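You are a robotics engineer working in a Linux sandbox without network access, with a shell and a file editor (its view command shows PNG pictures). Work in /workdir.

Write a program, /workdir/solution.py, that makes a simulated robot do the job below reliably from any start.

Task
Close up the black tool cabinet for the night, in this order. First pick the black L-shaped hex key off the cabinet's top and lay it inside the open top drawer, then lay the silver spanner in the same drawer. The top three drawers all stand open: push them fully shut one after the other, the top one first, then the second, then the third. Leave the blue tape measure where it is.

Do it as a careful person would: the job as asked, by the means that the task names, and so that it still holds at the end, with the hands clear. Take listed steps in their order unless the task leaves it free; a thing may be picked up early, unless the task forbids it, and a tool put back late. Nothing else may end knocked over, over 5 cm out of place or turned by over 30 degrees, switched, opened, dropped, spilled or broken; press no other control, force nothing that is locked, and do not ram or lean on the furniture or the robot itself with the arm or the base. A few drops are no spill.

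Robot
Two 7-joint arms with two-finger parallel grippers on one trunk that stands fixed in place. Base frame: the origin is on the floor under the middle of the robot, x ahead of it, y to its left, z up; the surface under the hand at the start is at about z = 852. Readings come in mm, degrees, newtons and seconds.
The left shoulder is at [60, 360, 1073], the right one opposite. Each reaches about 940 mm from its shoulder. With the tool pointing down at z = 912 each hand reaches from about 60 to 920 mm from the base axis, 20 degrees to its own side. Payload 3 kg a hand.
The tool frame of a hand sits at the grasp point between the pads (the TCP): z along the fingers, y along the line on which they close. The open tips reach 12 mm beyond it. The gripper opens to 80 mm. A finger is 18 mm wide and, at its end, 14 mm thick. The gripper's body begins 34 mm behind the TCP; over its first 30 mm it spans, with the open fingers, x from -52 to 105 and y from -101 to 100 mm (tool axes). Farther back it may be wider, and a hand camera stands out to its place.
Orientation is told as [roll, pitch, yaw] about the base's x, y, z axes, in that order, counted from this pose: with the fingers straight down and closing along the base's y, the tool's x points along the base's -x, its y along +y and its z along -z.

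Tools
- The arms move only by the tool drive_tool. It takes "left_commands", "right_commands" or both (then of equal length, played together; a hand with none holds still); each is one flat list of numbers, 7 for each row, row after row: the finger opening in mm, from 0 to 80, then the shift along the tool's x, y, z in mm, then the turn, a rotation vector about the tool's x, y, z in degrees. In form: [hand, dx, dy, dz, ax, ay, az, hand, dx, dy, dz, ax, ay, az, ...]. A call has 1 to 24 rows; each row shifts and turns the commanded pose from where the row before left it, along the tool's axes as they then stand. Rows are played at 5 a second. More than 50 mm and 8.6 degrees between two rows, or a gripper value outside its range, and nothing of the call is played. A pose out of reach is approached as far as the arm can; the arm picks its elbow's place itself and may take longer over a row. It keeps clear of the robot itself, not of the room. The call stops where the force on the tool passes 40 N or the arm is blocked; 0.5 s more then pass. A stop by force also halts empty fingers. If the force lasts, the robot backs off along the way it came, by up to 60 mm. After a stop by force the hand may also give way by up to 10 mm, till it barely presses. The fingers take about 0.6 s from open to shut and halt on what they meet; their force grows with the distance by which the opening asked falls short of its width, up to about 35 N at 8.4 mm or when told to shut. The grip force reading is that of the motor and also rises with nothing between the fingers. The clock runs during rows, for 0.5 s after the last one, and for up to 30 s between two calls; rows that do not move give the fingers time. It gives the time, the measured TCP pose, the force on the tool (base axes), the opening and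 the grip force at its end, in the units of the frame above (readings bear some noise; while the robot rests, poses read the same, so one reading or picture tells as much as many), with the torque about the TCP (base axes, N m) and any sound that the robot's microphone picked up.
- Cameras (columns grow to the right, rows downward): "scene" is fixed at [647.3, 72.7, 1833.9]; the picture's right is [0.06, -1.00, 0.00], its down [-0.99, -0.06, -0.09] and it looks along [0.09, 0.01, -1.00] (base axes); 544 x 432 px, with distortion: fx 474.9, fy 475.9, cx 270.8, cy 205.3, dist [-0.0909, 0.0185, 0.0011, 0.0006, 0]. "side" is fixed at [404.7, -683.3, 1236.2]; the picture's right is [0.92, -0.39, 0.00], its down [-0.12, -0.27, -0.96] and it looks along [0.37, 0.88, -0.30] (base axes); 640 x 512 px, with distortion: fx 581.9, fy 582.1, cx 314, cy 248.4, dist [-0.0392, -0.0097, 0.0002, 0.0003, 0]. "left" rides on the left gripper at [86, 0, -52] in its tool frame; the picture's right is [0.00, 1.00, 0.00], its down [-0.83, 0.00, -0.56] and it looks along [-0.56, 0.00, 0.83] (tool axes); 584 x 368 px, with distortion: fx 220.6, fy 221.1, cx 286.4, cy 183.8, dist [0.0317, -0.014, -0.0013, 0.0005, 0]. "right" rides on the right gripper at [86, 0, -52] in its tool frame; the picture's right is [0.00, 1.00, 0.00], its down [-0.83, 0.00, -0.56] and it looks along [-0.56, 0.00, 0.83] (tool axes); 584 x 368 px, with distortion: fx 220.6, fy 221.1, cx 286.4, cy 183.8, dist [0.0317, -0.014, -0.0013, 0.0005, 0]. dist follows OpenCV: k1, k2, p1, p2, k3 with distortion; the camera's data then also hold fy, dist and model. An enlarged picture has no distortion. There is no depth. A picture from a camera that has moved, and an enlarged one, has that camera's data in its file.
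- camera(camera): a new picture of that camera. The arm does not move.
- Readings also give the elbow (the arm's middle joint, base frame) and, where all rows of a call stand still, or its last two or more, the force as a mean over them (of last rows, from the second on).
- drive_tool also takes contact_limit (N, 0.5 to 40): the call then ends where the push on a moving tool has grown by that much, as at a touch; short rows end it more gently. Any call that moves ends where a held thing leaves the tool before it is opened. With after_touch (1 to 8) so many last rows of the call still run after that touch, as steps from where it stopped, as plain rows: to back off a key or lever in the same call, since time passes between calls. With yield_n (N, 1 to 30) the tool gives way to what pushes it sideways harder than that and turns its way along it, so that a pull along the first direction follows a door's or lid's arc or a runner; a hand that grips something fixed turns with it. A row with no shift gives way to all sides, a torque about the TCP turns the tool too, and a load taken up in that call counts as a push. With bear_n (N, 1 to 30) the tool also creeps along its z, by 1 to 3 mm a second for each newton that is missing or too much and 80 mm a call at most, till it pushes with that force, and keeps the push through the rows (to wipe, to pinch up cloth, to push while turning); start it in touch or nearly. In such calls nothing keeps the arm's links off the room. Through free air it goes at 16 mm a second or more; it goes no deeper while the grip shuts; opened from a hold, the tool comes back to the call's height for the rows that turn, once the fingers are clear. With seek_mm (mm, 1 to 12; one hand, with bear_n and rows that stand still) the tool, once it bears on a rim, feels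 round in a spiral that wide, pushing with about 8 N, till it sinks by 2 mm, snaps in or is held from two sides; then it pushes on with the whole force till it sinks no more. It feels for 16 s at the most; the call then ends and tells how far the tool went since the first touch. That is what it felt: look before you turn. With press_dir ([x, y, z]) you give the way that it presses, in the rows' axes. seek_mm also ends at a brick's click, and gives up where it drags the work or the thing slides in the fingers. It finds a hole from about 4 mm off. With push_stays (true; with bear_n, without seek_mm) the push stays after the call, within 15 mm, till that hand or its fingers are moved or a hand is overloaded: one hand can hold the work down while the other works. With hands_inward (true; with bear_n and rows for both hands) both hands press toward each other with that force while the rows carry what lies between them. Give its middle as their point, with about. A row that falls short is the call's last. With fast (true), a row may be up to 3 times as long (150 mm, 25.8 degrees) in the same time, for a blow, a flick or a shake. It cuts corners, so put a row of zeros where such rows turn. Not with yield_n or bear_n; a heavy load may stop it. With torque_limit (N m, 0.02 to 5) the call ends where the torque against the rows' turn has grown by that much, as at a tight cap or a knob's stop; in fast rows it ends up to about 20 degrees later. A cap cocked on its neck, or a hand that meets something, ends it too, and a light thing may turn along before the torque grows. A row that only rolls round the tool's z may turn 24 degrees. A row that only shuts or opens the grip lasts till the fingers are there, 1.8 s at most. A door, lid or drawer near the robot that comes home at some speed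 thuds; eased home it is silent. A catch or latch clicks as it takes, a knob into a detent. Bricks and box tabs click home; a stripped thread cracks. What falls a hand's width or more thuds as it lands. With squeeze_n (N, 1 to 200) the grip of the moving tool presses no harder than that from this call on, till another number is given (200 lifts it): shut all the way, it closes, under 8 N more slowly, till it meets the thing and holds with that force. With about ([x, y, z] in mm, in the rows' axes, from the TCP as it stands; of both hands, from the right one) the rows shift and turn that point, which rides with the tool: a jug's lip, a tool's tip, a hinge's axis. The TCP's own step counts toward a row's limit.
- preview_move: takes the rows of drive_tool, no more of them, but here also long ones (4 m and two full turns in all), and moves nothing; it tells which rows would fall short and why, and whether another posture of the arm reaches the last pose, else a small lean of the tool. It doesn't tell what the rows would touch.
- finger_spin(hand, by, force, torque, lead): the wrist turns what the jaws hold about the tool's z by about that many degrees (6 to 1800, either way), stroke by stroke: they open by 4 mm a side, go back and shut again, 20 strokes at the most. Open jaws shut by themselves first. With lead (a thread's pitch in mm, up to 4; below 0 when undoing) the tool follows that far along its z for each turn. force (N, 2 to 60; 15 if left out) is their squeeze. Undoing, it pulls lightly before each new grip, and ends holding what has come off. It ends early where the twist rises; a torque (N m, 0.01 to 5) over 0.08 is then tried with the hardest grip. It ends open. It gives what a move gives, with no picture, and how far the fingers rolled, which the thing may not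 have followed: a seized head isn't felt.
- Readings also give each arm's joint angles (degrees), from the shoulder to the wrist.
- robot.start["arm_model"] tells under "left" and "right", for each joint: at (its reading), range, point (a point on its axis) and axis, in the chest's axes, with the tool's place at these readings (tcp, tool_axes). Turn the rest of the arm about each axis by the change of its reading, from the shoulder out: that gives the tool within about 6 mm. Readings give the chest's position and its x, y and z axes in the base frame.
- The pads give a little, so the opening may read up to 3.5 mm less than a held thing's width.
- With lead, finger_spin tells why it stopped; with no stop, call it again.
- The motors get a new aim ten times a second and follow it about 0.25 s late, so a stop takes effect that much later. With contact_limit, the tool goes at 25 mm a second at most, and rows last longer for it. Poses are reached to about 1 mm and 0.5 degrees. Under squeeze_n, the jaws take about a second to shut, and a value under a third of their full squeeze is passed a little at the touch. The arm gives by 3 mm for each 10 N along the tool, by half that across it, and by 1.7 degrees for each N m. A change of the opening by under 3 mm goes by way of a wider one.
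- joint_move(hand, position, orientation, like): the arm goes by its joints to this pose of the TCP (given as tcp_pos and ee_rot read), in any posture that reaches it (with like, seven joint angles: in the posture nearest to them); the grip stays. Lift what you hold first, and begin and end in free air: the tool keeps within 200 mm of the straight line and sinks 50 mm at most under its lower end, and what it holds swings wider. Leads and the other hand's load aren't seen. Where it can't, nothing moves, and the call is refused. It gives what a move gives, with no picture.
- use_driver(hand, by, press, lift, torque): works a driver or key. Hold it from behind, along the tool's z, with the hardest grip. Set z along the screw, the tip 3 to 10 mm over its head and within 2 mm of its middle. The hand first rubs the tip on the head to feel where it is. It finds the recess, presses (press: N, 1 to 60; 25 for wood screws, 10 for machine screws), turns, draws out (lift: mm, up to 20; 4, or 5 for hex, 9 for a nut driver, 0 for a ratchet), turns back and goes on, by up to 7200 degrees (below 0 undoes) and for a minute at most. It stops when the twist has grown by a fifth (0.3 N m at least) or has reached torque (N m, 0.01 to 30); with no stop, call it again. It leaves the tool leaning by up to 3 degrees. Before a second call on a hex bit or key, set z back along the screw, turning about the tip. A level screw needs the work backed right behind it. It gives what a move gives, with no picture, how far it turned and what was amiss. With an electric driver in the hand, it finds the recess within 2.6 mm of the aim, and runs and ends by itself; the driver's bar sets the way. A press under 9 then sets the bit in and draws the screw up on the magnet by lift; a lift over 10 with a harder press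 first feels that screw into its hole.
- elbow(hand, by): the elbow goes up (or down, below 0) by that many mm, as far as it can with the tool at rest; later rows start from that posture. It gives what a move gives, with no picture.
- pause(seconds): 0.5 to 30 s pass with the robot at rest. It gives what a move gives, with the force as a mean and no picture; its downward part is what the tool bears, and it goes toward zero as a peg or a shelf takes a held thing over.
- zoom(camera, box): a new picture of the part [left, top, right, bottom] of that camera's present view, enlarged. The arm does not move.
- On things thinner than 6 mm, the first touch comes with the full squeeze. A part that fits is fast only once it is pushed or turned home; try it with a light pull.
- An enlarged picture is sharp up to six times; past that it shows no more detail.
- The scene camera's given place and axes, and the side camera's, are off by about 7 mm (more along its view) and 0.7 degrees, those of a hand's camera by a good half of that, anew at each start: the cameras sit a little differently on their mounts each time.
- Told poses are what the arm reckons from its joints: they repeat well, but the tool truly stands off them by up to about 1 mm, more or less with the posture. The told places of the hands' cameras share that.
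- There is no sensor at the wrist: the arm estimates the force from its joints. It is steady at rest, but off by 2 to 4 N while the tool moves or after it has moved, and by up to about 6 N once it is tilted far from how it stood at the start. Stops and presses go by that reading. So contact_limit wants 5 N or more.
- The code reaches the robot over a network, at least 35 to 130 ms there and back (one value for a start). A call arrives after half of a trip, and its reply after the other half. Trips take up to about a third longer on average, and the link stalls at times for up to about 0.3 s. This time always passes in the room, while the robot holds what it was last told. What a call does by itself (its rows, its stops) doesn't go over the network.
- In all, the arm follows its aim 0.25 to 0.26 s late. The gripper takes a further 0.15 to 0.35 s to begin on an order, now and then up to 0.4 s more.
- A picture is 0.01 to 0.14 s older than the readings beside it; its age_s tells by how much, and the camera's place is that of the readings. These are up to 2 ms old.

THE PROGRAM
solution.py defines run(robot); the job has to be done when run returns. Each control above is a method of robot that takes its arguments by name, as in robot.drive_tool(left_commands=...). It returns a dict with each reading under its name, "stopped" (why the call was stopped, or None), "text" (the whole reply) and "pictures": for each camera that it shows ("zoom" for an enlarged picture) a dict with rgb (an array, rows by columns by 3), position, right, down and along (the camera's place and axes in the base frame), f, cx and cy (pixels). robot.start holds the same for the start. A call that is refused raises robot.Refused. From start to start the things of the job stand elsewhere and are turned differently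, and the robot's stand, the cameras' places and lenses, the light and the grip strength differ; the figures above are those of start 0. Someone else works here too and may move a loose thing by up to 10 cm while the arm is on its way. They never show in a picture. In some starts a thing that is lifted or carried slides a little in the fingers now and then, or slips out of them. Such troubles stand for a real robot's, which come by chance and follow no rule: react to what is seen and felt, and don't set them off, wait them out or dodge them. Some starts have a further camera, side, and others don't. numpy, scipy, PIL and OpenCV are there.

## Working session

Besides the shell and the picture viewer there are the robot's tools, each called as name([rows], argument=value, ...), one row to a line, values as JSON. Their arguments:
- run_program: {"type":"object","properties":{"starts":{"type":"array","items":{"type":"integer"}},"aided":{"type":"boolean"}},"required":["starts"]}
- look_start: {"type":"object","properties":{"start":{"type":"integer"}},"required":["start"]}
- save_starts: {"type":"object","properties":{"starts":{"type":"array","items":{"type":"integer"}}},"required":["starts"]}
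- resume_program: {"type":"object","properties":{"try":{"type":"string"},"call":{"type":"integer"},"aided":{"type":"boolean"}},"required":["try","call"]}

Start 0 reads:
t: 0.0
left_tcp_pos: [479.9, 186.1, 1196.8]
left_ee_rot: [0.0, 0.0, 0.0]
left_wrist_force: [0.0, 0.0, 0.0]
left_moment: [0.0, 0.0, 0.0]
left_finger_gap: 80.1
left_gripper_force: 0.0
left_joint angles: [13.0, -19.5, 8.1, 120.6, 2.7, 78.6, 20.1]
left_elbow: [29.9, 354.9, 1398.0]
right_tcp_pos: [628.4, -155.6, 1192.0]
right_ee_rot: [0.0, 0.0, 0.0]
right_wrist_force: [0.0, 0.0, 0.0]
right_moment: [0.0, 0.0, 0.0]
right_finger_gap: 80.1
right_gripper_force: 0.0
right_joint angles: [15.4, 7.7, 4.8, 90.9, -0.6, 81.4, 20.2]
right_elbow: [178.1, -319.9, 1375.0]
chest position: [-0.1, 0.0, 1073.0]
chest axes: [[1.0, 0.0002, 0.0], [-0.0002, 1.0, 0.0], [0.0, 0.0, 1.0]]
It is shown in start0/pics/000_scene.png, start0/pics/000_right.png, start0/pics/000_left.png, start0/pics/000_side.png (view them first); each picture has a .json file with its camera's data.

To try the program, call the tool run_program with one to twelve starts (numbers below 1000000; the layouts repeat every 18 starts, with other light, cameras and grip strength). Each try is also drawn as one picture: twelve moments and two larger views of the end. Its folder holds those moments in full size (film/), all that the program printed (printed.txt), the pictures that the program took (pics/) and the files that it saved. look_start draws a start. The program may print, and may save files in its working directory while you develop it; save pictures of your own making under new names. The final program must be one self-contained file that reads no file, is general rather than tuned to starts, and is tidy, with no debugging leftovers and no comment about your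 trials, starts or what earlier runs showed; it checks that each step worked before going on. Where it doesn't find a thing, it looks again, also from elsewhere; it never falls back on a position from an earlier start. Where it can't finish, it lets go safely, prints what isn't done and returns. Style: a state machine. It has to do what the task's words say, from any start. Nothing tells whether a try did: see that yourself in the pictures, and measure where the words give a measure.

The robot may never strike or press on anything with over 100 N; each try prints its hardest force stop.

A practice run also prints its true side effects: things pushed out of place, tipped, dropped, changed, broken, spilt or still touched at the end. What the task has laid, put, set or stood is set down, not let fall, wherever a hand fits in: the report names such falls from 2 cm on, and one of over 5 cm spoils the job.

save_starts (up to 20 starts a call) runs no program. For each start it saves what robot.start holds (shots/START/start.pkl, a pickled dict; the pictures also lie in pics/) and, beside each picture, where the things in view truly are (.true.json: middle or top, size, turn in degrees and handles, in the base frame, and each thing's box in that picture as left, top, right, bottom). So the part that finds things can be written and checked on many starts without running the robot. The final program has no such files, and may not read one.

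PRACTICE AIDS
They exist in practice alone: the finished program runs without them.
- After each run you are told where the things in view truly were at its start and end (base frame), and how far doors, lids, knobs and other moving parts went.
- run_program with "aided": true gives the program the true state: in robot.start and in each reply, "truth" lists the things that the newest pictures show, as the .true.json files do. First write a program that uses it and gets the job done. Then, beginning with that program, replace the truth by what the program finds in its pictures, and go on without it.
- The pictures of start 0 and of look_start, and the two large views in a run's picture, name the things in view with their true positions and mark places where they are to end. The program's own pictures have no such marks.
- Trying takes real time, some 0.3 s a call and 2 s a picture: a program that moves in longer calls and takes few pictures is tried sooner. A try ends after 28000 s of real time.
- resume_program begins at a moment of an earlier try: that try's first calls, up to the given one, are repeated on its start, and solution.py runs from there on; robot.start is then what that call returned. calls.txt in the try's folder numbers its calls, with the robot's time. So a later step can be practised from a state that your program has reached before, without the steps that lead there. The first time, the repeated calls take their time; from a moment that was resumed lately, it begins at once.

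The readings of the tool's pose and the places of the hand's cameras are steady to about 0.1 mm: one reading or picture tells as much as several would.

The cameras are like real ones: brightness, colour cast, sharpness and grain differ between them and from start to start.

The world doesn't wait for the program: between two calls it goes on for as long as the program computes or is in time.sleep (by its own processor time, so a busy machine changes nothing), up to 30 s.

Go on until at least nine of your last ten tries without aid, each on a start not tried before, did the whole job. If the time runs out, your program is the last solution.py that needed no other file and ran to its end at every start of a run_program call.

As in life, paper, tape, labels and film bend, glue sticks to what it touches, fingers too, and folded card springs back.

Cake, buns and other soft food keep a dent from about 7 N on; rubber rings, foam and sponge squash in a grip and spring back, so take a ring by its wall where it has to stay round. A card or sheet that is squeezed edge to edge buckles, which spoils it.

```bash
cd /workdir; ls -laR . | head -50; cat start0/pics/*.json; nproc; free -g; python3 -c "import cv2, scipy, numpy, sys; print(cv2.__version__, scipy.__version__, numpy.__version__, sys.version)"; pip list 2>/dev/null
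```

```text
.:
total 16
drwxr-xr-x  4 agent agent 4096 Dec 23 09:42 .
drwxr-xr-x 22 root  root  4096 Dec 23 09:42 ..
drwxr-xr-x  2 agent agent 4096 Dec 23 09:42 pics
drwxr-xr-x  3 agent agent 4096 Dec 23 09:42 start0

./pics:
total 8
drwxr-xr-x 2 agent agent 4096 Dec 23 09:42 .
drwxr-xr-x 4 agent agent 4096 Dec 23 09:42 ..

./start0:
total 12
drwxr-xr-x 3 agent agent 4096 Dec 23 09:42 .
drwxr-xr-x 4 agent agent 4096 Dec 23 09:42 ..
drwxr-xr-x 2 agent agent 4096 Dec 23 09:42 pics

./start0/pics:
total 1324
drwxr-xr-x 2 agent agent   4096 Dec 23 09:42 .
drwxr-xr-x 3 agent agent   4096 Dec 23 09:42 ..
-rw-r--r-- 1 agent agent    272 Jan  1  1970 000_left.json
-rw-r--r-- 1 agent agent 323758 Jan  1  1970 000_left.png
-rw-r--r-- 1 agent agent    269 Jan  1  1970 000_right.json
-rw-r--r-- 1 agent agent 254020 Jan  1  1970 000_right.png
-rw-r--r-- 1 agent agent    273 Jan  1  1970 000_scene.json
-rw-r--r-- 1 agent agent 328499 Jan  1  1970 000_scene.png
-rw-r--r-- 1 agent agent    275 Jan  1  1970 000_side.json
-rw-r--r-- 1 agent agent 411243 Jan  1  1970 000_side.png
{"position": [393.6, 186.1, 1248.7], "right": [-0.0004, 1.0, 0.0016], "down": [0.8267, -0.0005, 0.5627], "along": [0.5627, 0.0015, -0.8267], "f": 220.6, "cx": 286.4, "cy": 183.8, "fy": 221.1, "dist": [0.0317, -0.014, -0.0013, 0.0005, 0], "model": "radial", "age_s": 0.045}{"position": [541.5, -155.3, 1244.0], "right": [-0.0019, 1.0, 0.002], "down": [0.8272, 0.0004, 0.562], "along": [0.562, 0.0027, -0.8272], "f": 220.6, "cx": 286.4, "cy": 183.8, "fy": 221.1, "dist": [0.0317, -0.014, -0.0013, 0.0005, 0], "model": "radial", "age_s": 0.038}{"position": [647.3, 72.7, 1833.9], "right": [0.0556, -0.9985, 0.0], "down": [-0.9943, -0.0554, -0.0915], "along": [0.0913, 0.0051, -0.9958], "f": 474.9, "cx": 270.8, "cy": 205.3, "fy":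 475.9, "dist": [-0.0909, 0.0185, 0.0011, 0.0006, 0], "model": "radial", "age_s": 0.095}{"position": [404.7, -683.3, 1236.2], "right": [0.9202, -0.3915, 0.0], "down": [-0.116, -0.2726, -0.9551], "along": [0.3739, 0.8789, -0.2963], "f": 581.9, "cx": 314.0, "cy": 248.4, "fy": 582.1, "dist": [-0.0392, -0.0097, 0.0002, 0.0003, 0], "model": "radial", "age_s": 0.119}2
               total        used        free      shared  buff/cache   available
Mem:               3           0           3           0           0           3
Swap:              0           0           0
4.12.0 1.16.1 2.3.5 3.13.15 (main, Aug  5 2026, 12:25:43) [GCC 15.3.0]
```

View /workdir/start0/pics/000_scene.png

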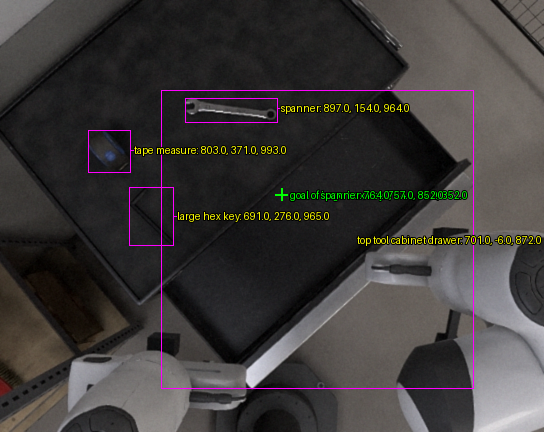

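View /workdir/start0/pics/000_side.png

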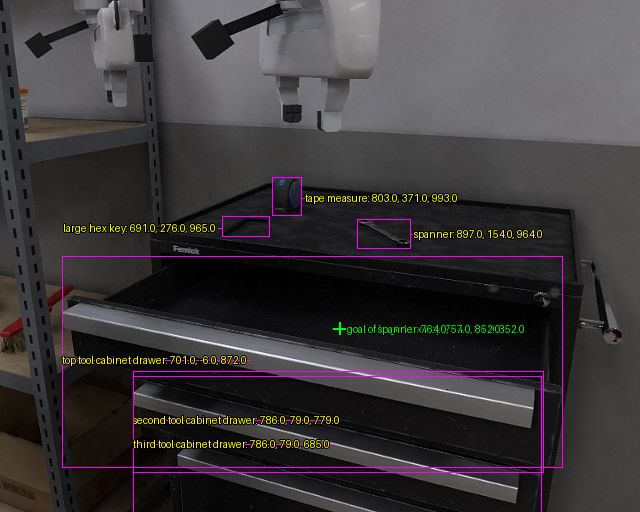

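View /workdir/start0/pics/000_left.png

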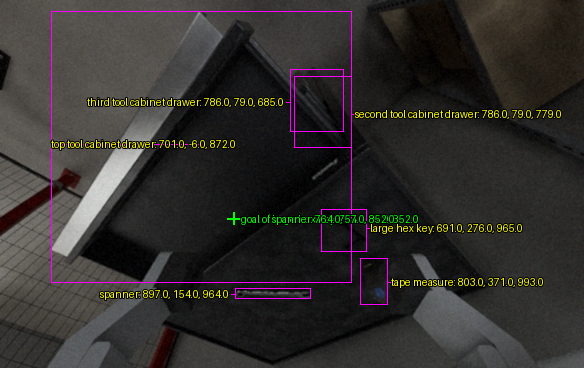

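View /workdir/start0/pics/000_right.png

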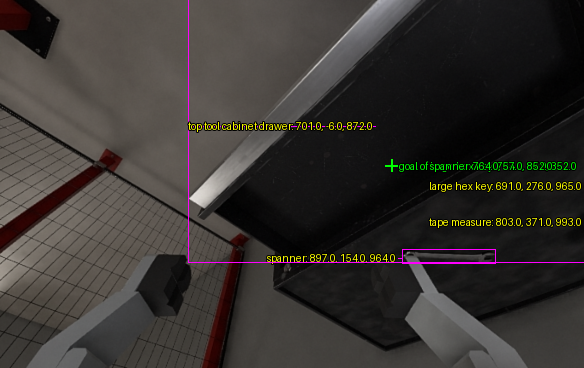

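save_starts(starts=[0,1,2,3,4,5,6,7,8,9,10,11,12,13,14,15,16,17])

```text
shots/0: start.pkl, pics/000_scene.true.json, pics/000_right.true.json, pics/000_left.true.json, pics/000_side.true.json
shots/1: start.pkl, pics/000_scene.true.json, pics/000_right.true.json, pics/000_left.true.json, pics/000_side.true.json
shots/2: start.pkl, pics/000_scene.true.json, pics/000_right.true.json, pics/000_left.true.json, pics/000_side.true.json
shots/3: start.pkl, pics/000_scene.true.json, pics/000_right.true.json, pics/000_left.true.json, pics/000_side.true.json
shots/4: start.pkl, pics/000_scene.true.json, pics/000_right.true.json, pics/000_left.true.json, pics/000_side.true.json
shots/5: start.pkl, pics/000_scene.true.json, pics/000_right.true.json, pics/000_left.true.json, pics/000_side.true.json
shots/6: start.pkl, pics/000_scene.true.json, pics/000_right.true.json, pics/000_left.true.json, pics/000_side.true.json
shots/7: start.pkl, pics/000_scene.true.json, pics/000_right.true.json, pics/000_left.true.json, pics/000_side.true.json
shots/8: start.pkl, pics/000_scene.true.json, pics/000_right.true.json, pics/000_left.true.json, pics/000_side.true.json
shots/9: start.pkl, pics/000_scene.true.json, pics/000_right.true.json, pics/000_left.true.json, pics/000_side.true.json
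shots/10: start.pkl, pics/000_scene.true.json, pics/000_right.true.json, pics/000_left.true.json, pics/000_side.true.json
shots/11: start.pkl, pics/000_scene.true.json, pics/000_right.true.json, pics/000_left.true.json, pics/000_side.true.json
shots/12: start.pkl, pics/000_scene.true.json, pics/000_right.true.json, pics/000_left.true.json, pics/000_side.true.json
shots/13: start.pkl, pics/000_scene.true.json, pics/000_right.true.json, pics/000_left.true.json, pics/000_side.true.json
shots/14: start.pkl, pics/000_scene.true.json, pics/000_right.true.json, pics/000_left.true.json, pics/000_side.true.json
shots/15: start.pkl, pics/000_scene.true.json, pics/000_right.true.json, pics/000_left.true.json, pics/000_side.true.json
shots/16: start.pkl, pics/000_scene.true.json, pics/000_right.true.json, pics/000_left.true.json, pics/000_side.true.json
shots/17: start.pkl, pics/000_scene.true.json, pics/000_right.true.json, pics/000_left.true.json, pics/000_side.true.json
```

```bash
cd /workdir; ls shots/*/pics | head -60; cat shots/0/pics/000_scene.true.json; echo; cat shots/0/pics/000_side.true.json; python3 -c "
import pickle, numpy as np
d=pickle.load(open('shots/0/start.pkl','rb'))
for k,v in d.items():
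    if k=='pictures':
        for c,p in v.items():
            print(c,{a:(b.shape if hasattr(b,'shape') else b) for a,b in p.items()})
    else: print(k,repr(v))
"
```

```text
shots/0/pics:
000_left.json
000_left.png
000_left.true.json
000_right.json
000_right.png
000_right.true.json
000_scene.json
000_scene.png
000_scene.true.json
000_side.json
000_side.png
000_side.true.json

shots/1/pics:
000_left.json
000_left.png
000_left.true.json
000_right.json
000_right.png
000_right.true.json
000_scene.json
000_scene.png
000_scene.true.json
000_side.json
000_side.png
000_side.true.json

shots/10/pics:
000_left.json
000_left.png
000_left.true.json
000_right.json
000_right.png
000_right.true.json
000_scene.json
000_scene.png
000_scene.true.json
000_side.json
000_side.png
000_side.true.json

shots/11/pics:
000_left.json
000_left.png
000_left.true.json
000_right.json
000_right.png
000_right.true.json
000_scene.json
000_scene.png
000_scene.true.json
000_side.json
000_side.png
000_side.true.json

shots/12/pics:
000_left.json
000_left.png
000_left.true.json
{"time_s": 0.0, "things": [{"name": "large hex key", "centre": [691.0, 276.0, 965.0], "size": [109.0, 45.0, 9.0], "yaw": -129.0, "tilt": 0, "foot_top_z": [960.0, 969.0], "box": [129, 187, 173, 245]}, {"name": "top tool cabinet drawer inside", "top": [764.0, 57.0, 852.0], "size": [600.0, 402.0], "yaw": -45.0}, {"name": "spanner", "centre": [897.0, 154.0, 964.0], "size": [174.0, 30.0, 9.0], "yaw": 87.0, "tilt": 1, "foot_top_z": [958.0, 969.0], "handles": [[897.0, 155.0, 964.0]], "box": [185, 98, 277, 122]}, {"name": "top tool cabinet drawer", "centre": [701.0, -6.0, 872.0], "handles": [[586.0, -122.0, 912.0]], "moves": "slides", "axis": [-0.71, -0.71, 0.0], "now": 220.0, "shut_open": [0.0, 375.0], "box": [161, 90, 473, 388]}, {"name":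 "second tool cabinet drawer", "centre": [786.0, 79.0, 779.0], "handles": [[670.0, -37.0, 819.0]], "moves": "slides", "axis": [-0.71, -0.71, 0.0], "now": 100.0, "shut_open": [0.0, 375.0]}, {"name": "third tool cabinet drawer", "centre": [786.0, 79.0, 685.0], "handles": [[670.0, -37.0, 725.0]], "moves": "slides", "axis": [-0.71, -0.71, 0.0], "now": 100.0, "shut_open": [0.0, 375.0]}, {"name": "tape measure", "centre": [803.0, 371.0, 993.0], "size": [72.0, 32.0, 67.0], "yaw": -135.0, "tilt": 1, "foot_top_z": [960.0, 1027.0], "box": [88, 130, 130, 172]}]}
{"time_s": 0.0, "things": [{"name": "large hex key", "centre": [691.0, 276.0, 965.0], "size": [109.0, 45.0, 9.0], "yaw": -129.0, "tilt": 0, "foot_top_z": [960.0, 969.0], "box": [222, 216, 269, 236]}, {"name": "top tool cabinet drawer inside", "top": [764.0, 57.0, 852.0], "size": [600.0, 402.0], "yaw": -45.0}, {"name": "spanner", "centre": [897.0, 154.0, 964.0], "size": [174.0, 30.0, 9.0], "yaw": 87.0, "tilt": 1, "foot_top_z": [958.0, 969.0], "handles": [[897.0, 155.0, 964.0]], "box": [357, 219, 410, 248]}, {"name": "top tool cabinet drawer", "centre": [701.0, -6.0, 872.0], "handles": [[586.0, -122.0, 912.0]], "moves": "slides", "axis": [-0.71, -0.71, 0.0], "now": 220.0, "shut_open": [0.0, 375.0], "box": [62, 256, 562, 467]}, {"name": "second tool cabinet drawer", "centre": [786.0, 79.0, 779.0], "handles": [[670.0, -37.0, 819.0]], "moves": "slides", "axis": [-0.71, -0.71, 0.0], "now": 100.0, "shut_open": [0.0, 375.0], "box": [133, 371, 543, 472]}, {"name": "third tool cabinet drawer", "centre": [786.0, 79.0, 685.0], "handles": [[670.0, -37.0, 725.0]], "moves": "slides", "axis": [-0.71, -0.71, 0.0], "now": 100.0, "shut_open": [0.0, 375.0], "box": [133, 376, 541, 517]}, {"name": "tape measure", "centre": [803.0, 371.0, 993.0],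 "size": [72.0, 32.0, 67.0], "yaw": -135.0, "tilt": 1, "foot_top_z": [960.0, 1027.0], "box": [272, 177, 301, 215]}]}stopped None
text 't: 0.0\nleft_tcp_pos: [479.9, 186.1, 1196.8]\nleft_ee_rot: [0.0, 0.0, 0.0]\nleft_wrist_force: [0.0, 0.0, 0.0]\nleft_moment: [0.0, 0.0, 0.0]\nleft_finger_gap: 80.1\nleft_gripper_force: 0.0\nleft_joint angles: [13.0, -19.5, 8.1, 120.6, 2.7, 78.6, 20.1]\nleft_elbow: [29.9, 354.9, 1398.0]\nright_tcp_pos: [628.4, -155.6, 1192.0]\nright_ee_rot: [0.0, 0.0, 0.0]\nright_wrist_force: [0.0, 0.0, 0.0]\nright_moment: [0.0, 0.0, 0.0]\nright_finger_gap: 80.1\nright_gripper_force: 0.0\nright_joint angles: [15.4, 7.7, 4.8, 90.9, -0.6, 81.4, 20.2]\nright_elbow: [178.1, -319.9, 1375.0]\nchest position: [-0.1, 0.0, 1073.0]\nchest axes: [[1.0, 0.0002, 0.0], [-0.0002, 1.0, 0.0], [0.0, 0.0, 1.0]]'
t 0.0
left_tcp_pos [479.9, 186.1, 1196.8]
left_ee_rot [0.0, 0.0, 0.0]
left_wrist_force [0.0, 0.0, 0.0]
left_moment [0.0, 0.0, 0.0]
left_finger_gap 80.1
left_gripper_force 0.0
left_joint angles [13.0, -19.5, 8.1, 120.6, 2.7, 78.6, 20.1]
left_elbow [29.9, 354.9, 1398.0]
right_tcp_pos [628.4, -155.6, 1192.0]
right_ee_rot [0.0, 0.0, 0.0]
right_wrist_force [0.0, 0.0, 0.0]
right_moment [0.0, 0.0, 0.0]
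right_finger_gap 80.1
right_gripper_force 0.0
right_joint angles [15.4, 7.7, 4.8, 90.9, -0.6, 81.4, 20.2]
right_elbow [178.1, -319.9, 1375.0]
chest position [-0.1, 0.0, 1073.0]
chest axes [[1.0, 0.0002, 0.0], [-0.0002, 1.0, 0.0], [0.0, 0.0, 1.0]]
scene {'position': (3,), 'right': (3,), 'down': (3,), 'along': (3,), 'f': 474.9, 'cx': 270.8, 'cy': 205.3, 'fy': 475.9, 'dist': (5,), 'model': 'radial', 'age_s': 0.095, 'rgb': (432, 544, 3)}
right {'position': (3,), 'right': (3,), 'down': (3,), 'along': (3,), 'f': 220.6, 'cx': 286.4, 'cy': 183.8, 'fy': 221.1, 'dist': (5,), 'model': 'radial', 'age_s': 0.038, 'rgb': (368, 584, 3)}
left {'position': (3,), 'right': (3,), 'down': (3,), 'along': (3,), 'f': 220.6, 'cx': 286.4, 'cy': 183.8, 'fy': 221.1, 'dist': (5,), 'model': 'radial', 'age_s': 0.045, 'rgb': (368, 584, 3)}
side {'position': (3,), 'right': (3,), 'down': (3,), 'along': (3,), 'f': 581.9, 'cx': 314.0, 'cy': 248.4, 'fy': 582.1, 'dist': (5,), 'model': 'radial', 'age_s': 0.119, 'rgb': (512, 640, 3)}
arm_model {'left': {'at': [13.02, -19.46, 8.09, 120.63, 2.72, 78.62, 20.06], 'range': [[-164.0, 164.0], [-99.0, 99.0], [-164.0, 164.0], [6.0, 174.0], [-164.0, 164.0], [-33.0, 179.0], [-209.0, 119.0]], 'point': [[60.0, 360.0, 0.0], [60.0, 360.0, 0.0], [-42.6, 383.7, 298.0], [29.9, 355.0, 325.2], [397.3, 216.3, 330.5], [397.3, 216.3, 330.5], [480.0, 186.0, 223.6]], 'axis': [[0.0, 0.0, -1.0], [0.2252, 0.9743, 0.0], [0.3245, -0.075, -0.9429], [0.3523, 0.9347, 0.0469], [-0.9207, 0.3372, 0.1965], [0.3439, 0.939, 0.0003], [-0.0008, -0.0001, 1.0]], 'slides': [False, False, False, False, False, False, False], 'tcp': [480.1, 186.0, 123.6], 'tool_axes': [[-1.0, 0.001, -0.0008], [0.0011, 1.0, 0.0001], [0.0008, 0.0001, -1.0]]}, 'right': {'at': [15.35, 7.73, 4.8, 90.92, -0.64, 81.38, 20.19], 'range':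 [[-164.0, 164.0], [-99.0, 99.0], [-164.0, 164.0], [6.0, 174.0], [-164.0, 164.0], [-33.0, 179.0], [-209.0, 119.0]], 'point': [[60.0, -360.0, 0.0], [60.0, -360.0, 0.0], [101.0, -348.7, 313.1], [177.7, -320.5, 302.1], [545.9, -186.0, 326.1], [545.9, -186.0, 326.1], [628.5, -155.5, 219.1]], 'axis': [[0.0, 0.0, 1.0], [-0.2648, 0.9643, 0.0], [0.1298, 0.0356, 0.9909], [-0.3439, 0.939, 0.0113], [0.9278, 0.3416, -0.1499], [-0.3454, 0.9384, 0.0003], [-0.0001, 0.0003, -1.0]], 'slides': [False, False, False, False, False, False, False], 'tcp': [628.5, -155.5, 119.1], 'tool_axes': [[-1.0, -0.0003, 0.0001], [-0.0003, 1.0, 0.0003], [-0.0001, 0.0003, -1.0]]}}
```

```bash
cd /workdir; mkdir -p dev; cat > dev/summ.py <<'E'
import json,glob,pickle,sys
for s in map(int,sys.argv[1:]):
    d=pickle.load(open(f'shots/{s}/start.pkl','rb'))
    print('==',s,d['left_tcp_pos'],d['right_tcp_pos'],d['left_ee_rot'],d['chest position'],list(d['pictures']), d['pictures']['scene']['position'], d['pictures']['scene']['rgb'].shape, d['pictures']['left']['rgb'].shape, d['pictures']['left']['f'])
    T={}
    for f in glob.glob(f'shots/{s}/pics/*.true.json'):
        for t in json.load(open(f))['things']: T[t['name']]=t
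    for n,t in sorted(T.items()):
        t=dict(t); t.pop('box',None); t.pop('name')
        print('   ',n[:22],list(t.values()))
E
python3 dev/summ.py $(seq 0 17)
cat > dev/mont.py <<'E'
import pickle,sys,numpy as np,cv2
cam=sys.argv[1]; out=sys.argv[2]; g=float(sys.argv[3]); ims=[]
for s in map(int,sys.argv[4:]):
    d=pickle.load(open(f'shots/{s}/start.pkl','rb'))
    if cam not in d['pictures']: continue
    im=d['pictures'][cam]['rgb'][:,:,::-1]
    im=(255*(im/255.)**g).astype(np.uint8).copy()
    cv2.putText(im,str(s),(5,25),0,0.8,(0,255,255),2)
    ims.append(im)
while len(ims)%3: ims.append(ims[0]*0)
cv2.imwrite(out,np.vstack([np.hstack(ims[i:i+3]) for i in range(0,len(ims),3)]))
E
python3 dev/mont.py scene dev/m1.png 0.6 $(seq 0 8); python3 dev/mont.py scene dev/m2.png 0.6 $(seq 9 17)
```

```text
== 0 [479.9, 186.1, 1196.8] [628.4, -155.6, 1192.0] [0.0, 0.0, 0.0] [-0.1, 0.0, 1073.0] ['scene', 'right', 'left', 'side'] [ 647.3   72.7 1833.9] (432, 544, 3) (368, 584, 3) 220.6
    large hex key [[691.0, 276.0, 965.0], [109.0, 45.0, 9.0], -129.0, 0, [960.0, 969.0]]
    second tool cabinet dr [[786.0, 79.0, 779.0], [[670.0, -37.0, 819.0]], 'slides', [-0.71, -0.71, 0.0], 100.0, [0.0, 375.0]]
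    spanner [[897.0, 154.0, 964.0], [174.0, 30.0, 9.0], 87.0, 1, [958.0, 969.0], [[897.0, 155.0, 964.0]]]
    tape measure [[803.0, 371.0, 993.0], [72.0, 32.0, 67.0], -135.0, 1, [960.0, 1027.0]]
    third tool cabinet dra [[786.0, 79.0, 685.0], [[670.0, -37.0, 725.0]], 'slides', [-0.71, -0.71, 0.0], 100.0, [0.0, 375.0]]
    top tool cabinet drawe [[701.0, -6.0, 872.0], [[586.0, -122.0, 912.0]], 'slides', [-0.71, -0.71, 0.0], 220.0, [0.0, 375.0]]
    top tool cabinet drawe [[764.0, 57.0, 852.0], [600.0, 402.0], -45.0]
== 1 [641.8, 276.2, 1161.2] [526.1, -190.7, 1152.5] [0.0, 0.0, -0.1] [0.1, 0.0, 1073.0] ['scene', 'right', 'left', 'side'] [ 530.5   84.6 1805.8] (432, 544, 3) (368, 584, 3) 220.6
    large hex key [[855.0, 169.0, 965.0], [109.0, 45.0, 9.0], -53.0, 0, [960.0, 969.0]]
    second tool cabinet dr [[761.0, 50.0, 779.0], [[598.0, 50.0, 819.0]], 'slides', [-1.0, 0.0, 0.0], 100.0, [0.0, 375.0]]
    spanner [[812.0, -130.0, 964.0], [174.0, 30.0, 9.0], 68.0, 1, [958.0, 969.0], [[813.0, -130.0, 964.0]]]
    third tool cabinet dra [[761.0, 50.0, 685.0], [[598.0, 50.0, 725.0]], 'slides', [-1.0, 0.0, 0.0], 100.0, [0.0, 375.0]]
    top tool cabinet drawe [[641.0, 50.0, 872.0], [[478.0, 50.0, 912.0]], 'slides', [-1.0, 0.0, 0.0], 220.0, [0.0, 375.0]]
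    top tool cabinet drawe [[731.0, 50.0, 852.0], [600.0, 402.0], -90.0]
== 2 [499.2, 121.6, 1237.3] [487.5, -304.4, 1203.9] [0.0, 0.0, 0.0] [-0.2, -0.0, 1073.0] ['scene', 'right', 'left', 'side'] [ 570.  -285.8 1812.3] (432, 544, 3) (368, 584, 3) 220.6
    large hex key [[743.0, 147.0, 965.0], [109.0, 45.0, 9.0], -59.0, 0, [960.0, 969.0]]
    spanner [[916.0, -33.0, 964.0], [174.0, 30.0, 9.0], 9.0, 1, [958.0, 969.0], [[917.0, -34.0, 964.0]]]
    top tool cabinet drawe [[591.0, -100.0, 872.0], [[428.0, -100.0, 912.0]], 'slides', [-1.0, 0.0, 0.0], 220.0, [0.0, 375.0]]
    top tool cabinet drawe [[681.0, -100.0, 852.0], [600.0, 402.0], -90.0]
== 3 [357.3, 656.4, 1145.0] [507.3, -198.2, 1159.8] [0.0, 0.0, 0.0] [0.1, -0.1, 1073.0] ['scene', 'right', 'left', 'side'] [ 667.1 -214.1 1936.3] (432, 544, 3) (368, 584, 3) 220.6
    large hex key [[918.0, 264.0, 965.0], [109.0, 45.0, 9.0], 133.0, 0, [960.0, 969.0]]
    second tool cabinet dr [[811.0, 0.0, 779.0], [[648.0, 0.0, 819.0]], 'slides', [-1.0, 0.0, 0.0], 100.0, [0.0, 375.0]]
    spanner [[857.0, -38.0, 964.0], [174.0, 30.0, 9.0], 112.0, 1, [958.0, 969.0], [[857.0, -37.0, 964.0]]]
    third tool cabinet dra [[811.0, 0.0, 685.0], [[648.0, 0.0, 725.0]], 'slides', [-1.0, 0.0, 0.0], 100.0, [0.0, 375.0]]
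    top tool cabinet drawe [[691.0, 0.0, 872.0], [[528.0, 0.0, 912.0]], 'slides', [-1.0, 0.0, 0.0], 220.0, [0.0, 375.0]]
    top tool cabinet drawe [[781.0, 0.0, 852.0], [600.0, 402.0], -90.0]
== 4 [650.3, 232.8, 1194.6] [490.7, -203.2, 1209.8] [0.0, 0.0, -0.1] [-0.3, -0.1, 1073.0] ['scene', 'right', 'left', 'side'] [ 556.6 -223.8 1760.5] (432, 544, 3) (368, 584, 3) 220.6
    large hex key [[770.0, 107.0, 965.0], [109.0, 45.0, 9.0], 108.0, 0, [960.0, 969.0]]
    spanner [[876.0, -46.0, 964.0], [174.0, 30.0, 9.0], -33.0, 1, [958.0, 969.0], [[876.0, -47.0, 964.0]]]
    tape measure [[901.0, 50.0, 993.0], [72.0, 32.0, 67.0], 180.0, 1, [960.0, 1027.0]]
    top tool cabinet drawe [[591.0, 0.0, 872.0], [[428.0, 0.0, 912.0]], 'slides', [-1.0, 0.0, 0.0], 220.0, [0.0, 375.0]]
    top tool cabinet drawe [[681.0, 0.0, 852.0], [600.0, 402.0], -90.0]
== 5 [478.0, -81.8, 1149.4] [192.0, -758.4, 1178.9] [0.0, 0.0, 0.0] [0.0, -0.1, 1073.0] ['scene', 'right', 'left', 'side'] [ 543.3 -341.3 1866.7] (432, 544, 3) (368, 584, 3) 220.6
    large hex key [[687.0, -612.0, 965.0], [109.0, 45.0, 9.0], 178.0, 0, [960.0, 969.0]]
    second tool cabinet dr [[503.0, -503.0, 779.0], [[387.0, -387.0, 819.0]], 'slides', [-0.71, 0.71, 0.0], 100.0, [0.0, 375.0]]
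    spanner [[400.0, -608.0, 964.0], [174.0, 30.0, 9.0], -129.0, 1, [958.0, 969.0], [[399.0, -608.0, 964.0]]]
    tape measure [[596.0, -720.0, 993.0], [72.0, 32.0, 67.0], 135.0, 1, [960.0, 1027.0]]
    third tool cabinet dra [[503.0, -503.0, 685.0], [[387.0, -387.0, 725.0]], 'slides', [-0.71, 0.71, 0.0], 100.0, [0.0, 375.0]]
    top tool cabinet drawe [[418.0, -418.0, 872.0], [[303.0, -303.0, 912.0]], 'slides', [-0.71, 0.71, 0.0], 220.0, [0.0, 375.0]]
    top tool cabinet drawe [[482.0, -482.0, 852.0], [600.0, 402.0], -135.0]
== 6 [351.7, 526.4, 1253.5] [484.2, 16.0, 1177.6] [0.0, 0.0, 0.0] [0.1, -0.2, 1073.1] ['scene', 'right', 'left', 'side'] [ 493.2  190.  1820.1] (432, 544, 3) (368, 584, 3) 220.6
    large hex key [[628.0, 460.0, 965.0], [109.0, 45.0, 9.0], -156.0, 0, [960.0, 969.0]]
    second tool cabinet dr [[644.0, 362.0, 779.0], [[529.0, 246.0, 819.0]], 'slides', [-0.71, -0.71, 0.0], 100.0, [0.0, 375.0]]
    spanner [[801.0, 405.0, 964.0], [174.0, 30.0, 9.0], 12.0, 1, [958.0, 969.0], [[802.0, 405.0, 964.0]]]
    third tool cabinet dra [[644.0, 362.0, 685.0], [[529.0, 246.0, 725.0]], 'slides', [-0.71, -0.71, 0.0], 100.0, [0.0, 375.0]]
    top tool cabinet drawe [[559.0, 277.0, 872.0], [[444.0, 161.0, 912.0]], 'slides', [-0.71, -0.71, 0.0], 220.0, [0.0, 375.0]]
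    top tool cabinet drawe [[623.0, 340.0, 852.0], [600.0, 402.0], -45.0]
== 7 [484.9, -11.5, 1155.9] [317.6, -435.7, 1251.8] [0.0, 0.0, 0.0] [-0.1, -0.0, 1072.9] ['scene', 'right', 'left', 'side'] [ 291.2 -185.7 1772.7] (432, 544, 3) (368, 584, 3) 220.6
    large hex key [[883.0, -315.0, 965.0], [109.0, 45.0, 9.0], -140.0, 0, [960.0, 969.0]]
    second tool cabinet dr [[644.0, -361.0, 779.0], [[529.0, -246.0, 819.0]], 'slides', [-0.71, 0.71, 0.0], 100.0, [0.0, 375.0]]
    spanner [[749.0, -409.0, 964.0], [174.0, 30.0, 9.0], 130.0, 1, [958.0, 969.0], [[750.0, -408.0, 964.0]]]
    third tool cabinet dra [[644.0, -361.0, 685.0], [[529.0, -246.0, 725.0]], 'slides', [-0.71, 0.71, 0.0], 100.0, [0.0, 375.0]]
    top tool cabinet drawe [[559.0, -277.0, 872.0], [[444.0, -161.0, 912.0]], 'slides', [-0.71, 0.71, 0.0], 220.0, [0.0, 375.0]]
    top tool cabinet drawe [[623.0, -340.0, 852.0], [600.0, 402.0], -135.0]
== 8 [452.0, 438.5, 1202.7] [512.7, -77.4, 1231.5] [0.0, 0.0, 0.0] [0.1, 0.1, 1073.0] ['scene', 'right', 'left', 'side'] [ 710.6   79.1 1837.3] (432, 544, 3) (368, 584, 3) 220.6
    large hex key [[647.0, 460.0, 965.0], [109.0, 45.0, 9.0], 19.0, 0, [960.0, 969.0]]
    second tool cabinet dr [[715.0, 291.0, 779.0], [[600.0, 175.0, 819.0]], 'slides', [-0.71, -0.71, 0.0], 100.0, [0.0, 375.0]]
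    spanner [[894.0, 247.0, 964.0], [174.0, 30.0, 9.0], -73.0, 1, [958.0, 969.0], [[894.0, 246.0, 964.0]]]
    third tool cabinet dra [[715.0, 291.0, 685.0], [[600.0, 175.0, 725.0]], 'slides', [-0.71, -0.71, 0.0], 100.0, [0.0, 375.0]]
    top tool cabinet drawe [[630.0, 206.0, 872.0], [[515.0, 91.0, 912.0]], 'slides', [-0.71, -0.71, 0.0], 220.0, [0.0, 375.0]]
    top tool cabinet drawe [[694.0, 270.0, 852.0], [600.0, 402.0], -45.0]
== 9 [367.7, 646.6, 1157.4] [508.0, -184.6, 1199.9] [0.1, 0.0, -0.1] [0.1, -0.1, 1073.0] ['scene', 'right', 'left', 'side'] [ 516.2  280.4 1988. ] (432, 544, 3) (368, 584, 3) 220.6
    large hex key [[916.0, 203.0, 965.0], [109.0, 45.0, 9.0], -93.0, 0, [960.0, 969.0]]
    second tool cabinet dr [[711.0, 0.0, 779.0], [[548.0, 0.0, 819.0]], 'slides', [-1.0, 0.0, 0.0], 100.0, [0.0, 375.0]]
    spanner [[894.0, -199.0, 964.0], [174.0, 30.0, 9.0], -55.0, 1, [958.0, 969.0], [[894.0, -200.0, 964.0]]]
    third tool cabinet dra [[711.0, 0.0, 685.0], [[548.0, 0.0, 725.0]], 'slides', [-1.0, 0.0, 0.0], 100.0, [0.0, 375.0]]
    top tool cabinet drawe [[591.0, 0.0, 872.0], [[428.0, 0.0, 912.0]], 'slides', [-1.0, 0.0, 0.0], 220.0, [0.0, 375.0]]
    top tool cabinet drawe [[681.0, 0.0, 852.0], [600.0, 402.0], -90.0]
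== 10 [492.3, 240.1, 1159.3] [468.3, -254.5, 1218.3] [-0.1, 0.0, -0.2] [0.1, 0.2, 1073.0] ['scene', 'right', 'left', 'side'] [ 538.2   84.4 1812.9] (432, 544, 3) (368, 584, 3) 220.6
    large hex key [[855.0, 196.0, 965.0], [109.0, 45.0, 9.0], -167.0, 0, [960.0, 969.0]]
    second tool cabinet dr [[761.0, -50.0, 779.0], [[598.0, -50.0, 819.0]], 'slides', [-1.0, 0.0, 0.0], 100.0, [0.0, 375.0]]
    spanner [[900.0, -57.0, 964.0], [174.0, 30.0, 9.0], -57.0, 1, [958.0, 969.0], [[900.0, -58.0, 964.0]]]
    third tool cabinet dra [[761.0, -50.0, 685.0], [[598.0, -50.0, 725.0]], 'slides', [-1.0, 0.0, 0.0], 100.0, [0.0, 375.0]]
    top tool cabinet drawe [[641.0, -50.0, 872.0], [[478.0, -50.0, 912.0]], 'slides', [-1.0, 0.0, 0.0], 220.0, [0.0, 375.0]]
    top tool cabinet drawe [[731.0, -50.0, 852.0], [600.0, 402.0], -90.0]
== 11 [500.6, 274.5, 1247.5] [561.3, -165.7, 1190.6] [0.0, -0.1, 0.0] [-0.0, -0.0, 1073.1] ['scene', 'right', 'left', 'side'] [ 595.8   83.3 1822.8] (432, 544, 3) (368, 584, 3) 220.6
    large hex key [[799.0, 174.0, 965.0], [109.0, 45.0, 9.0], 118.0, 0, [960.0, 969.0]]
    second tool cabinet dr [[711.0, 0.0, 779.0], [[548.0, 0.0, 819.0]], 'slides', [-1.0, 0.0, 0.0], 100.0, [0.0, 375.0]]
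    spanner [[816.0, 16.0, 964.0], [174.0, 30.0, 9.0], -94.0, 1, [958.0, 969.0], [[815.0, 15.0, 964.0]]]
    third tool cabinet dra [[711.0, 0.0, 685.0], [[548.0, 0.0, 725.0]], 'slides', [-1.0, 0.0, 0.0], 100.0, [0.0, 375.0]]
    top tool cabinet drawe [[591.0, 0.0, 872.0], [[428.0, 0.0, 912.0]], 'slides', [-1.0, 0.0, 0.0], 220.0, [0.0, 375.0]]
    top tool cabinet drawe [[681.0, 0.0, 852.0], [600.0, 402.0], -90.0]
== 12 [650.7, 148.6, 1214.5] [505.1, -287.8, 1219.1] [0.0, 0.0, 0.0] [-0.0, 0.1, 1072.9] ['scene', 'right', 'left', 'side'] [ 413.  -140.4 1788.4] (432, 544, 3) (368, 584, 3) 220.6
    large hex key [[801.0, 18.0, 965.0], [109.0, 45.0, 9.0], 43.0, 0, [960.0, 969.0]]
    second tool cabinet dr [[711.0, -100.0, 779.0], [[548.0, -100.0, 819.0]], 'slides', [-1.0, 0.0, 0.0], 100.0, [0.0, 375.0]]
    spanner [[824.0, -287.0, 964.0], [174.0, 30.0, 9.0], 78.0, 1, [958.0, 969.0], [[825.0, -286.0, 964.0]]]
    third tool cabinet dra [[711.0, -100.0, 685.0], [[548.0, -100.0, 725.0]], 'slides', [-1.0, 0.0, 0.0], 100.0, [0.0, 375.0]]
    top tool cabinet drawe [[591.0, -100.0, 872.0], [[428.0, -100.0, 912.0]], 'slides', [-1.0, 0.0, 0.0], 220.0, [0.0, 375.0]]
    top tool cabinet drawe [[681.0, -100.0, 852.0], [600.0, 402.0], -90.0]
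== 13 [517.0, 326.3, 1193.0] [628.3, -251.0, 1171.2] [0.0, 0.0, 0.0] [-0.1, -0.0, 1072.9] ['scene', 'right', 'left', 'side'] [ 546.6  106.7 1799.2] (432, 544, 3) (368, 584, 3) 220.6
    large hex key [[953.0, 199.0, 965.0], [109.0, 45.0, 9.0], 18.0, 0, [960.0, 969.0]]
    second tool cabinet dr [[711.0, 50.0, 779.0], [[548.0, 50.0, 819.0]], 'slides', [-1.0, 0.0, 0.0], 100.0, [0.0, 375.0]]
    spanner [[789.0, -111.0, 964.0], [174.0, 30.0, 9.0], -168.0, 1, [958.0, 969.0], [[788.0, -111.0, 964.0]]]
    tape measure [[930.0, -39.0, 993.0], [72.0, 32.0, 67.0], 180.0, 1, [960.0, 1027.0]]
    top tool cabinet drawe [[591.0, 50.0, 872.0], [[428.0, 50.0, 912.0]], 'slides', [-1.0, 0.0, 0.0], 220.0, [0.0, 375.0]]
    top tool cabinet drawe [[681.0, 50.0, 852.0], [600.0, 402.0], -90.0]
== 14 [610.7, 213.1, 1167.2] [484.9, -199.2, 1183.0] [0.0, 0.0, -0.1] [0.0, -0.0, 1073.2] ['scene', 'right', 'left', 'side'] [ 351.5  -20.2 1752.9] (432, 544, 3) (368, 584, 3) 220.6
    large hex key [[845.0, 263.0, 965.0], [109.0, 45.0, 9.0], 40.0, 0, [960.0, 969.0]]
    second tool cabinet dr [[711.0, 0.0, 779.0], [[548.0, 0.0, 819.0]], 'slides', [-1.0, 0.0, 0.0], 100.0, [0.0, 375.0]]
    spanner [[889.0, -81.0, 964.0], [174.0, 30.0, 9.0], 9.0, 1, [958.0, 969.0], [[890.0, -82.0, 964.0]]]
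    tape measure [[930.0, 150.0, 993.0], [72.0, 32.0, 67.0], 180.0, 1, [960.0, 1027.0]]
    third tool cabinet dra [[711.0, 0.0, 685.0], [[548.0, 0.0, 725.0]], 'slides', [-1.0, 0.0, 0.0], 100.0, [0.0, 375.0]]
    top tool cabinet drawe [[591.0, 0.0, 872.0], [[428.0, 0.0, 912.0]], 'slides', [-1.0, 0.0, 0.0], 220.0, [0.0, 375.0]]
    top tool cabinet drawe [[681.0, 0.0, 852.0], [600.0, 402.0], -90.0]
== 15 [595.7, 134.8, 1152.0] [569.3, -380.1, 1240.6] [-0.1, -0.1, 0.0] [0.0, -0.0, 1073.0] ['scene', 'right', 'left', 'side'] [ 636.3  124.  1777.5] (432, 544, 3) (368, 584, 3) 220.6
    large hex key [[792.0, 3.0, 965.0], [109.0, 45.0, 9.0], 45.0, 0, [960.0, 969.0]]
    second tool cabinet dr [[761.0, -150.0, 779.0], [[598.0, -150.0, 819.0]], 'slides', [-1.0, 0.0, 0.0], 100.0, [0.0, 375.0]]
    spanner [[807.0, -385.0, 964.0], [174.0, 30.0, 9.0], -96.0, 1, [958.0, 969.0], [[806.0, -386.0, 964.0]]]
    third tool cabinet dra [[761.0, -150.0, 685.0], [[598.0, -150.0, 725.0]], 'slides', [-1.0, 0.0, 0.0], 100.0, [0.0, 375.0]]
    top tool cabinet drawe [[641.0, -150.0, 872.0], [[478.0, -150.0, 912.0]], 'slides', [-1.0, 0.0, 0.0], 220.0, [0.0, 375.0]]
    top tool cabinet drawe [[731.0, -150.0, 852.0], [600.0, 402.0], -90.0]
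== 16 [501.7, 210.4, 1238.3] [556.2, -250.1, 1163.0] [0.0, 0.0, -0.1] [-0.1, -0.1, 1073.0] ['scene', 'right', 'left', 'side'] [ 612.6  -13.9 1813.5] (432, 544, 3) (368, 584, 3) 220.6
    large hex key [[882.0, 82.0, 965.0], [109.0, 45.0, 9.0], -111.0, 0, [960.0, 969.0]]
    second tool cabinet dr [[761.0, 0.0, 779.0], [[598.0, 0.0, 819.0]], 'slides', [-1.0, 0.0, 0.0], 100.0, [0.0, 375.0]]
    spanner [[908.0, -146.0, 964.0], [174.0, 30.0, 9.0], 105.0, 1, [958.0, 969.0], [[908.0, -146.0, 964.0]]]
    third tool cabinet dra [[761.0, 0.0, 685.0], [[598.0, 0.0, 725.0]], 'slides', [-1.0, 0.0, 0.0], 100.0, [0.0, 375.0]]
    top tool cabinet drawe [[641.0, 0.0, 872.0], [[478.0, 0.0, 912.0]], 'slides', [-1.0, 0.0, 0.0], 220.0, [0.0, 375.0]]
    top tool cabinet drawe [[731.0, 0.0, 852.0], [600.0, 402.0], -90.0]
== 17 [484.0, -33.1, 1173.1] [381.6, -524.7, 1220.0] [0.0, 0.0, 0.0] [-0.1, -0.0, 1073.0] ['scene', 'right', 'left', 'side'] [ 405.8 -312.4 1780.2] (432, 544, 3) (368, 584, 3) 220.6
    large hex key [[808.0, -348.0, 965.0], [109.0, 45.0, 9.0], 24.0, 0, [960.0, 969.0]]
    second tool cabinet dr [[644.0, -361.0, 779.0], [[529.0, -246.0, 819.0]], 'slides', [-0.71, 0.71, 0.0], 100.0, [0.0, 375.0]]
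    spanner [[696.0, -588.0, 964.0], [174.0, 30.0, 9.0], -56.0, 1, [958.0, 969.0], [[696.0, -589.0, 964.0]]]
    third tool cabinet dra [[644.0, -361.0, 685.0], [[529.0, -246.0, 725.0]], 'slides', [-0.71, 0.71, 0.0], 100.0, [0.0, 375.0]]
    top tool cabinet drawe [[559.0, -277.0, 872.0], [[444.0, -161.0, 912.0]], 'slides', [-0.71, 0.71, 0.0], 220.0, [0.0, 375.0]]
    top tool cabinet drawe [[623.0, -340.0, 852.0], [600.0, 402.0], -135.0]
```

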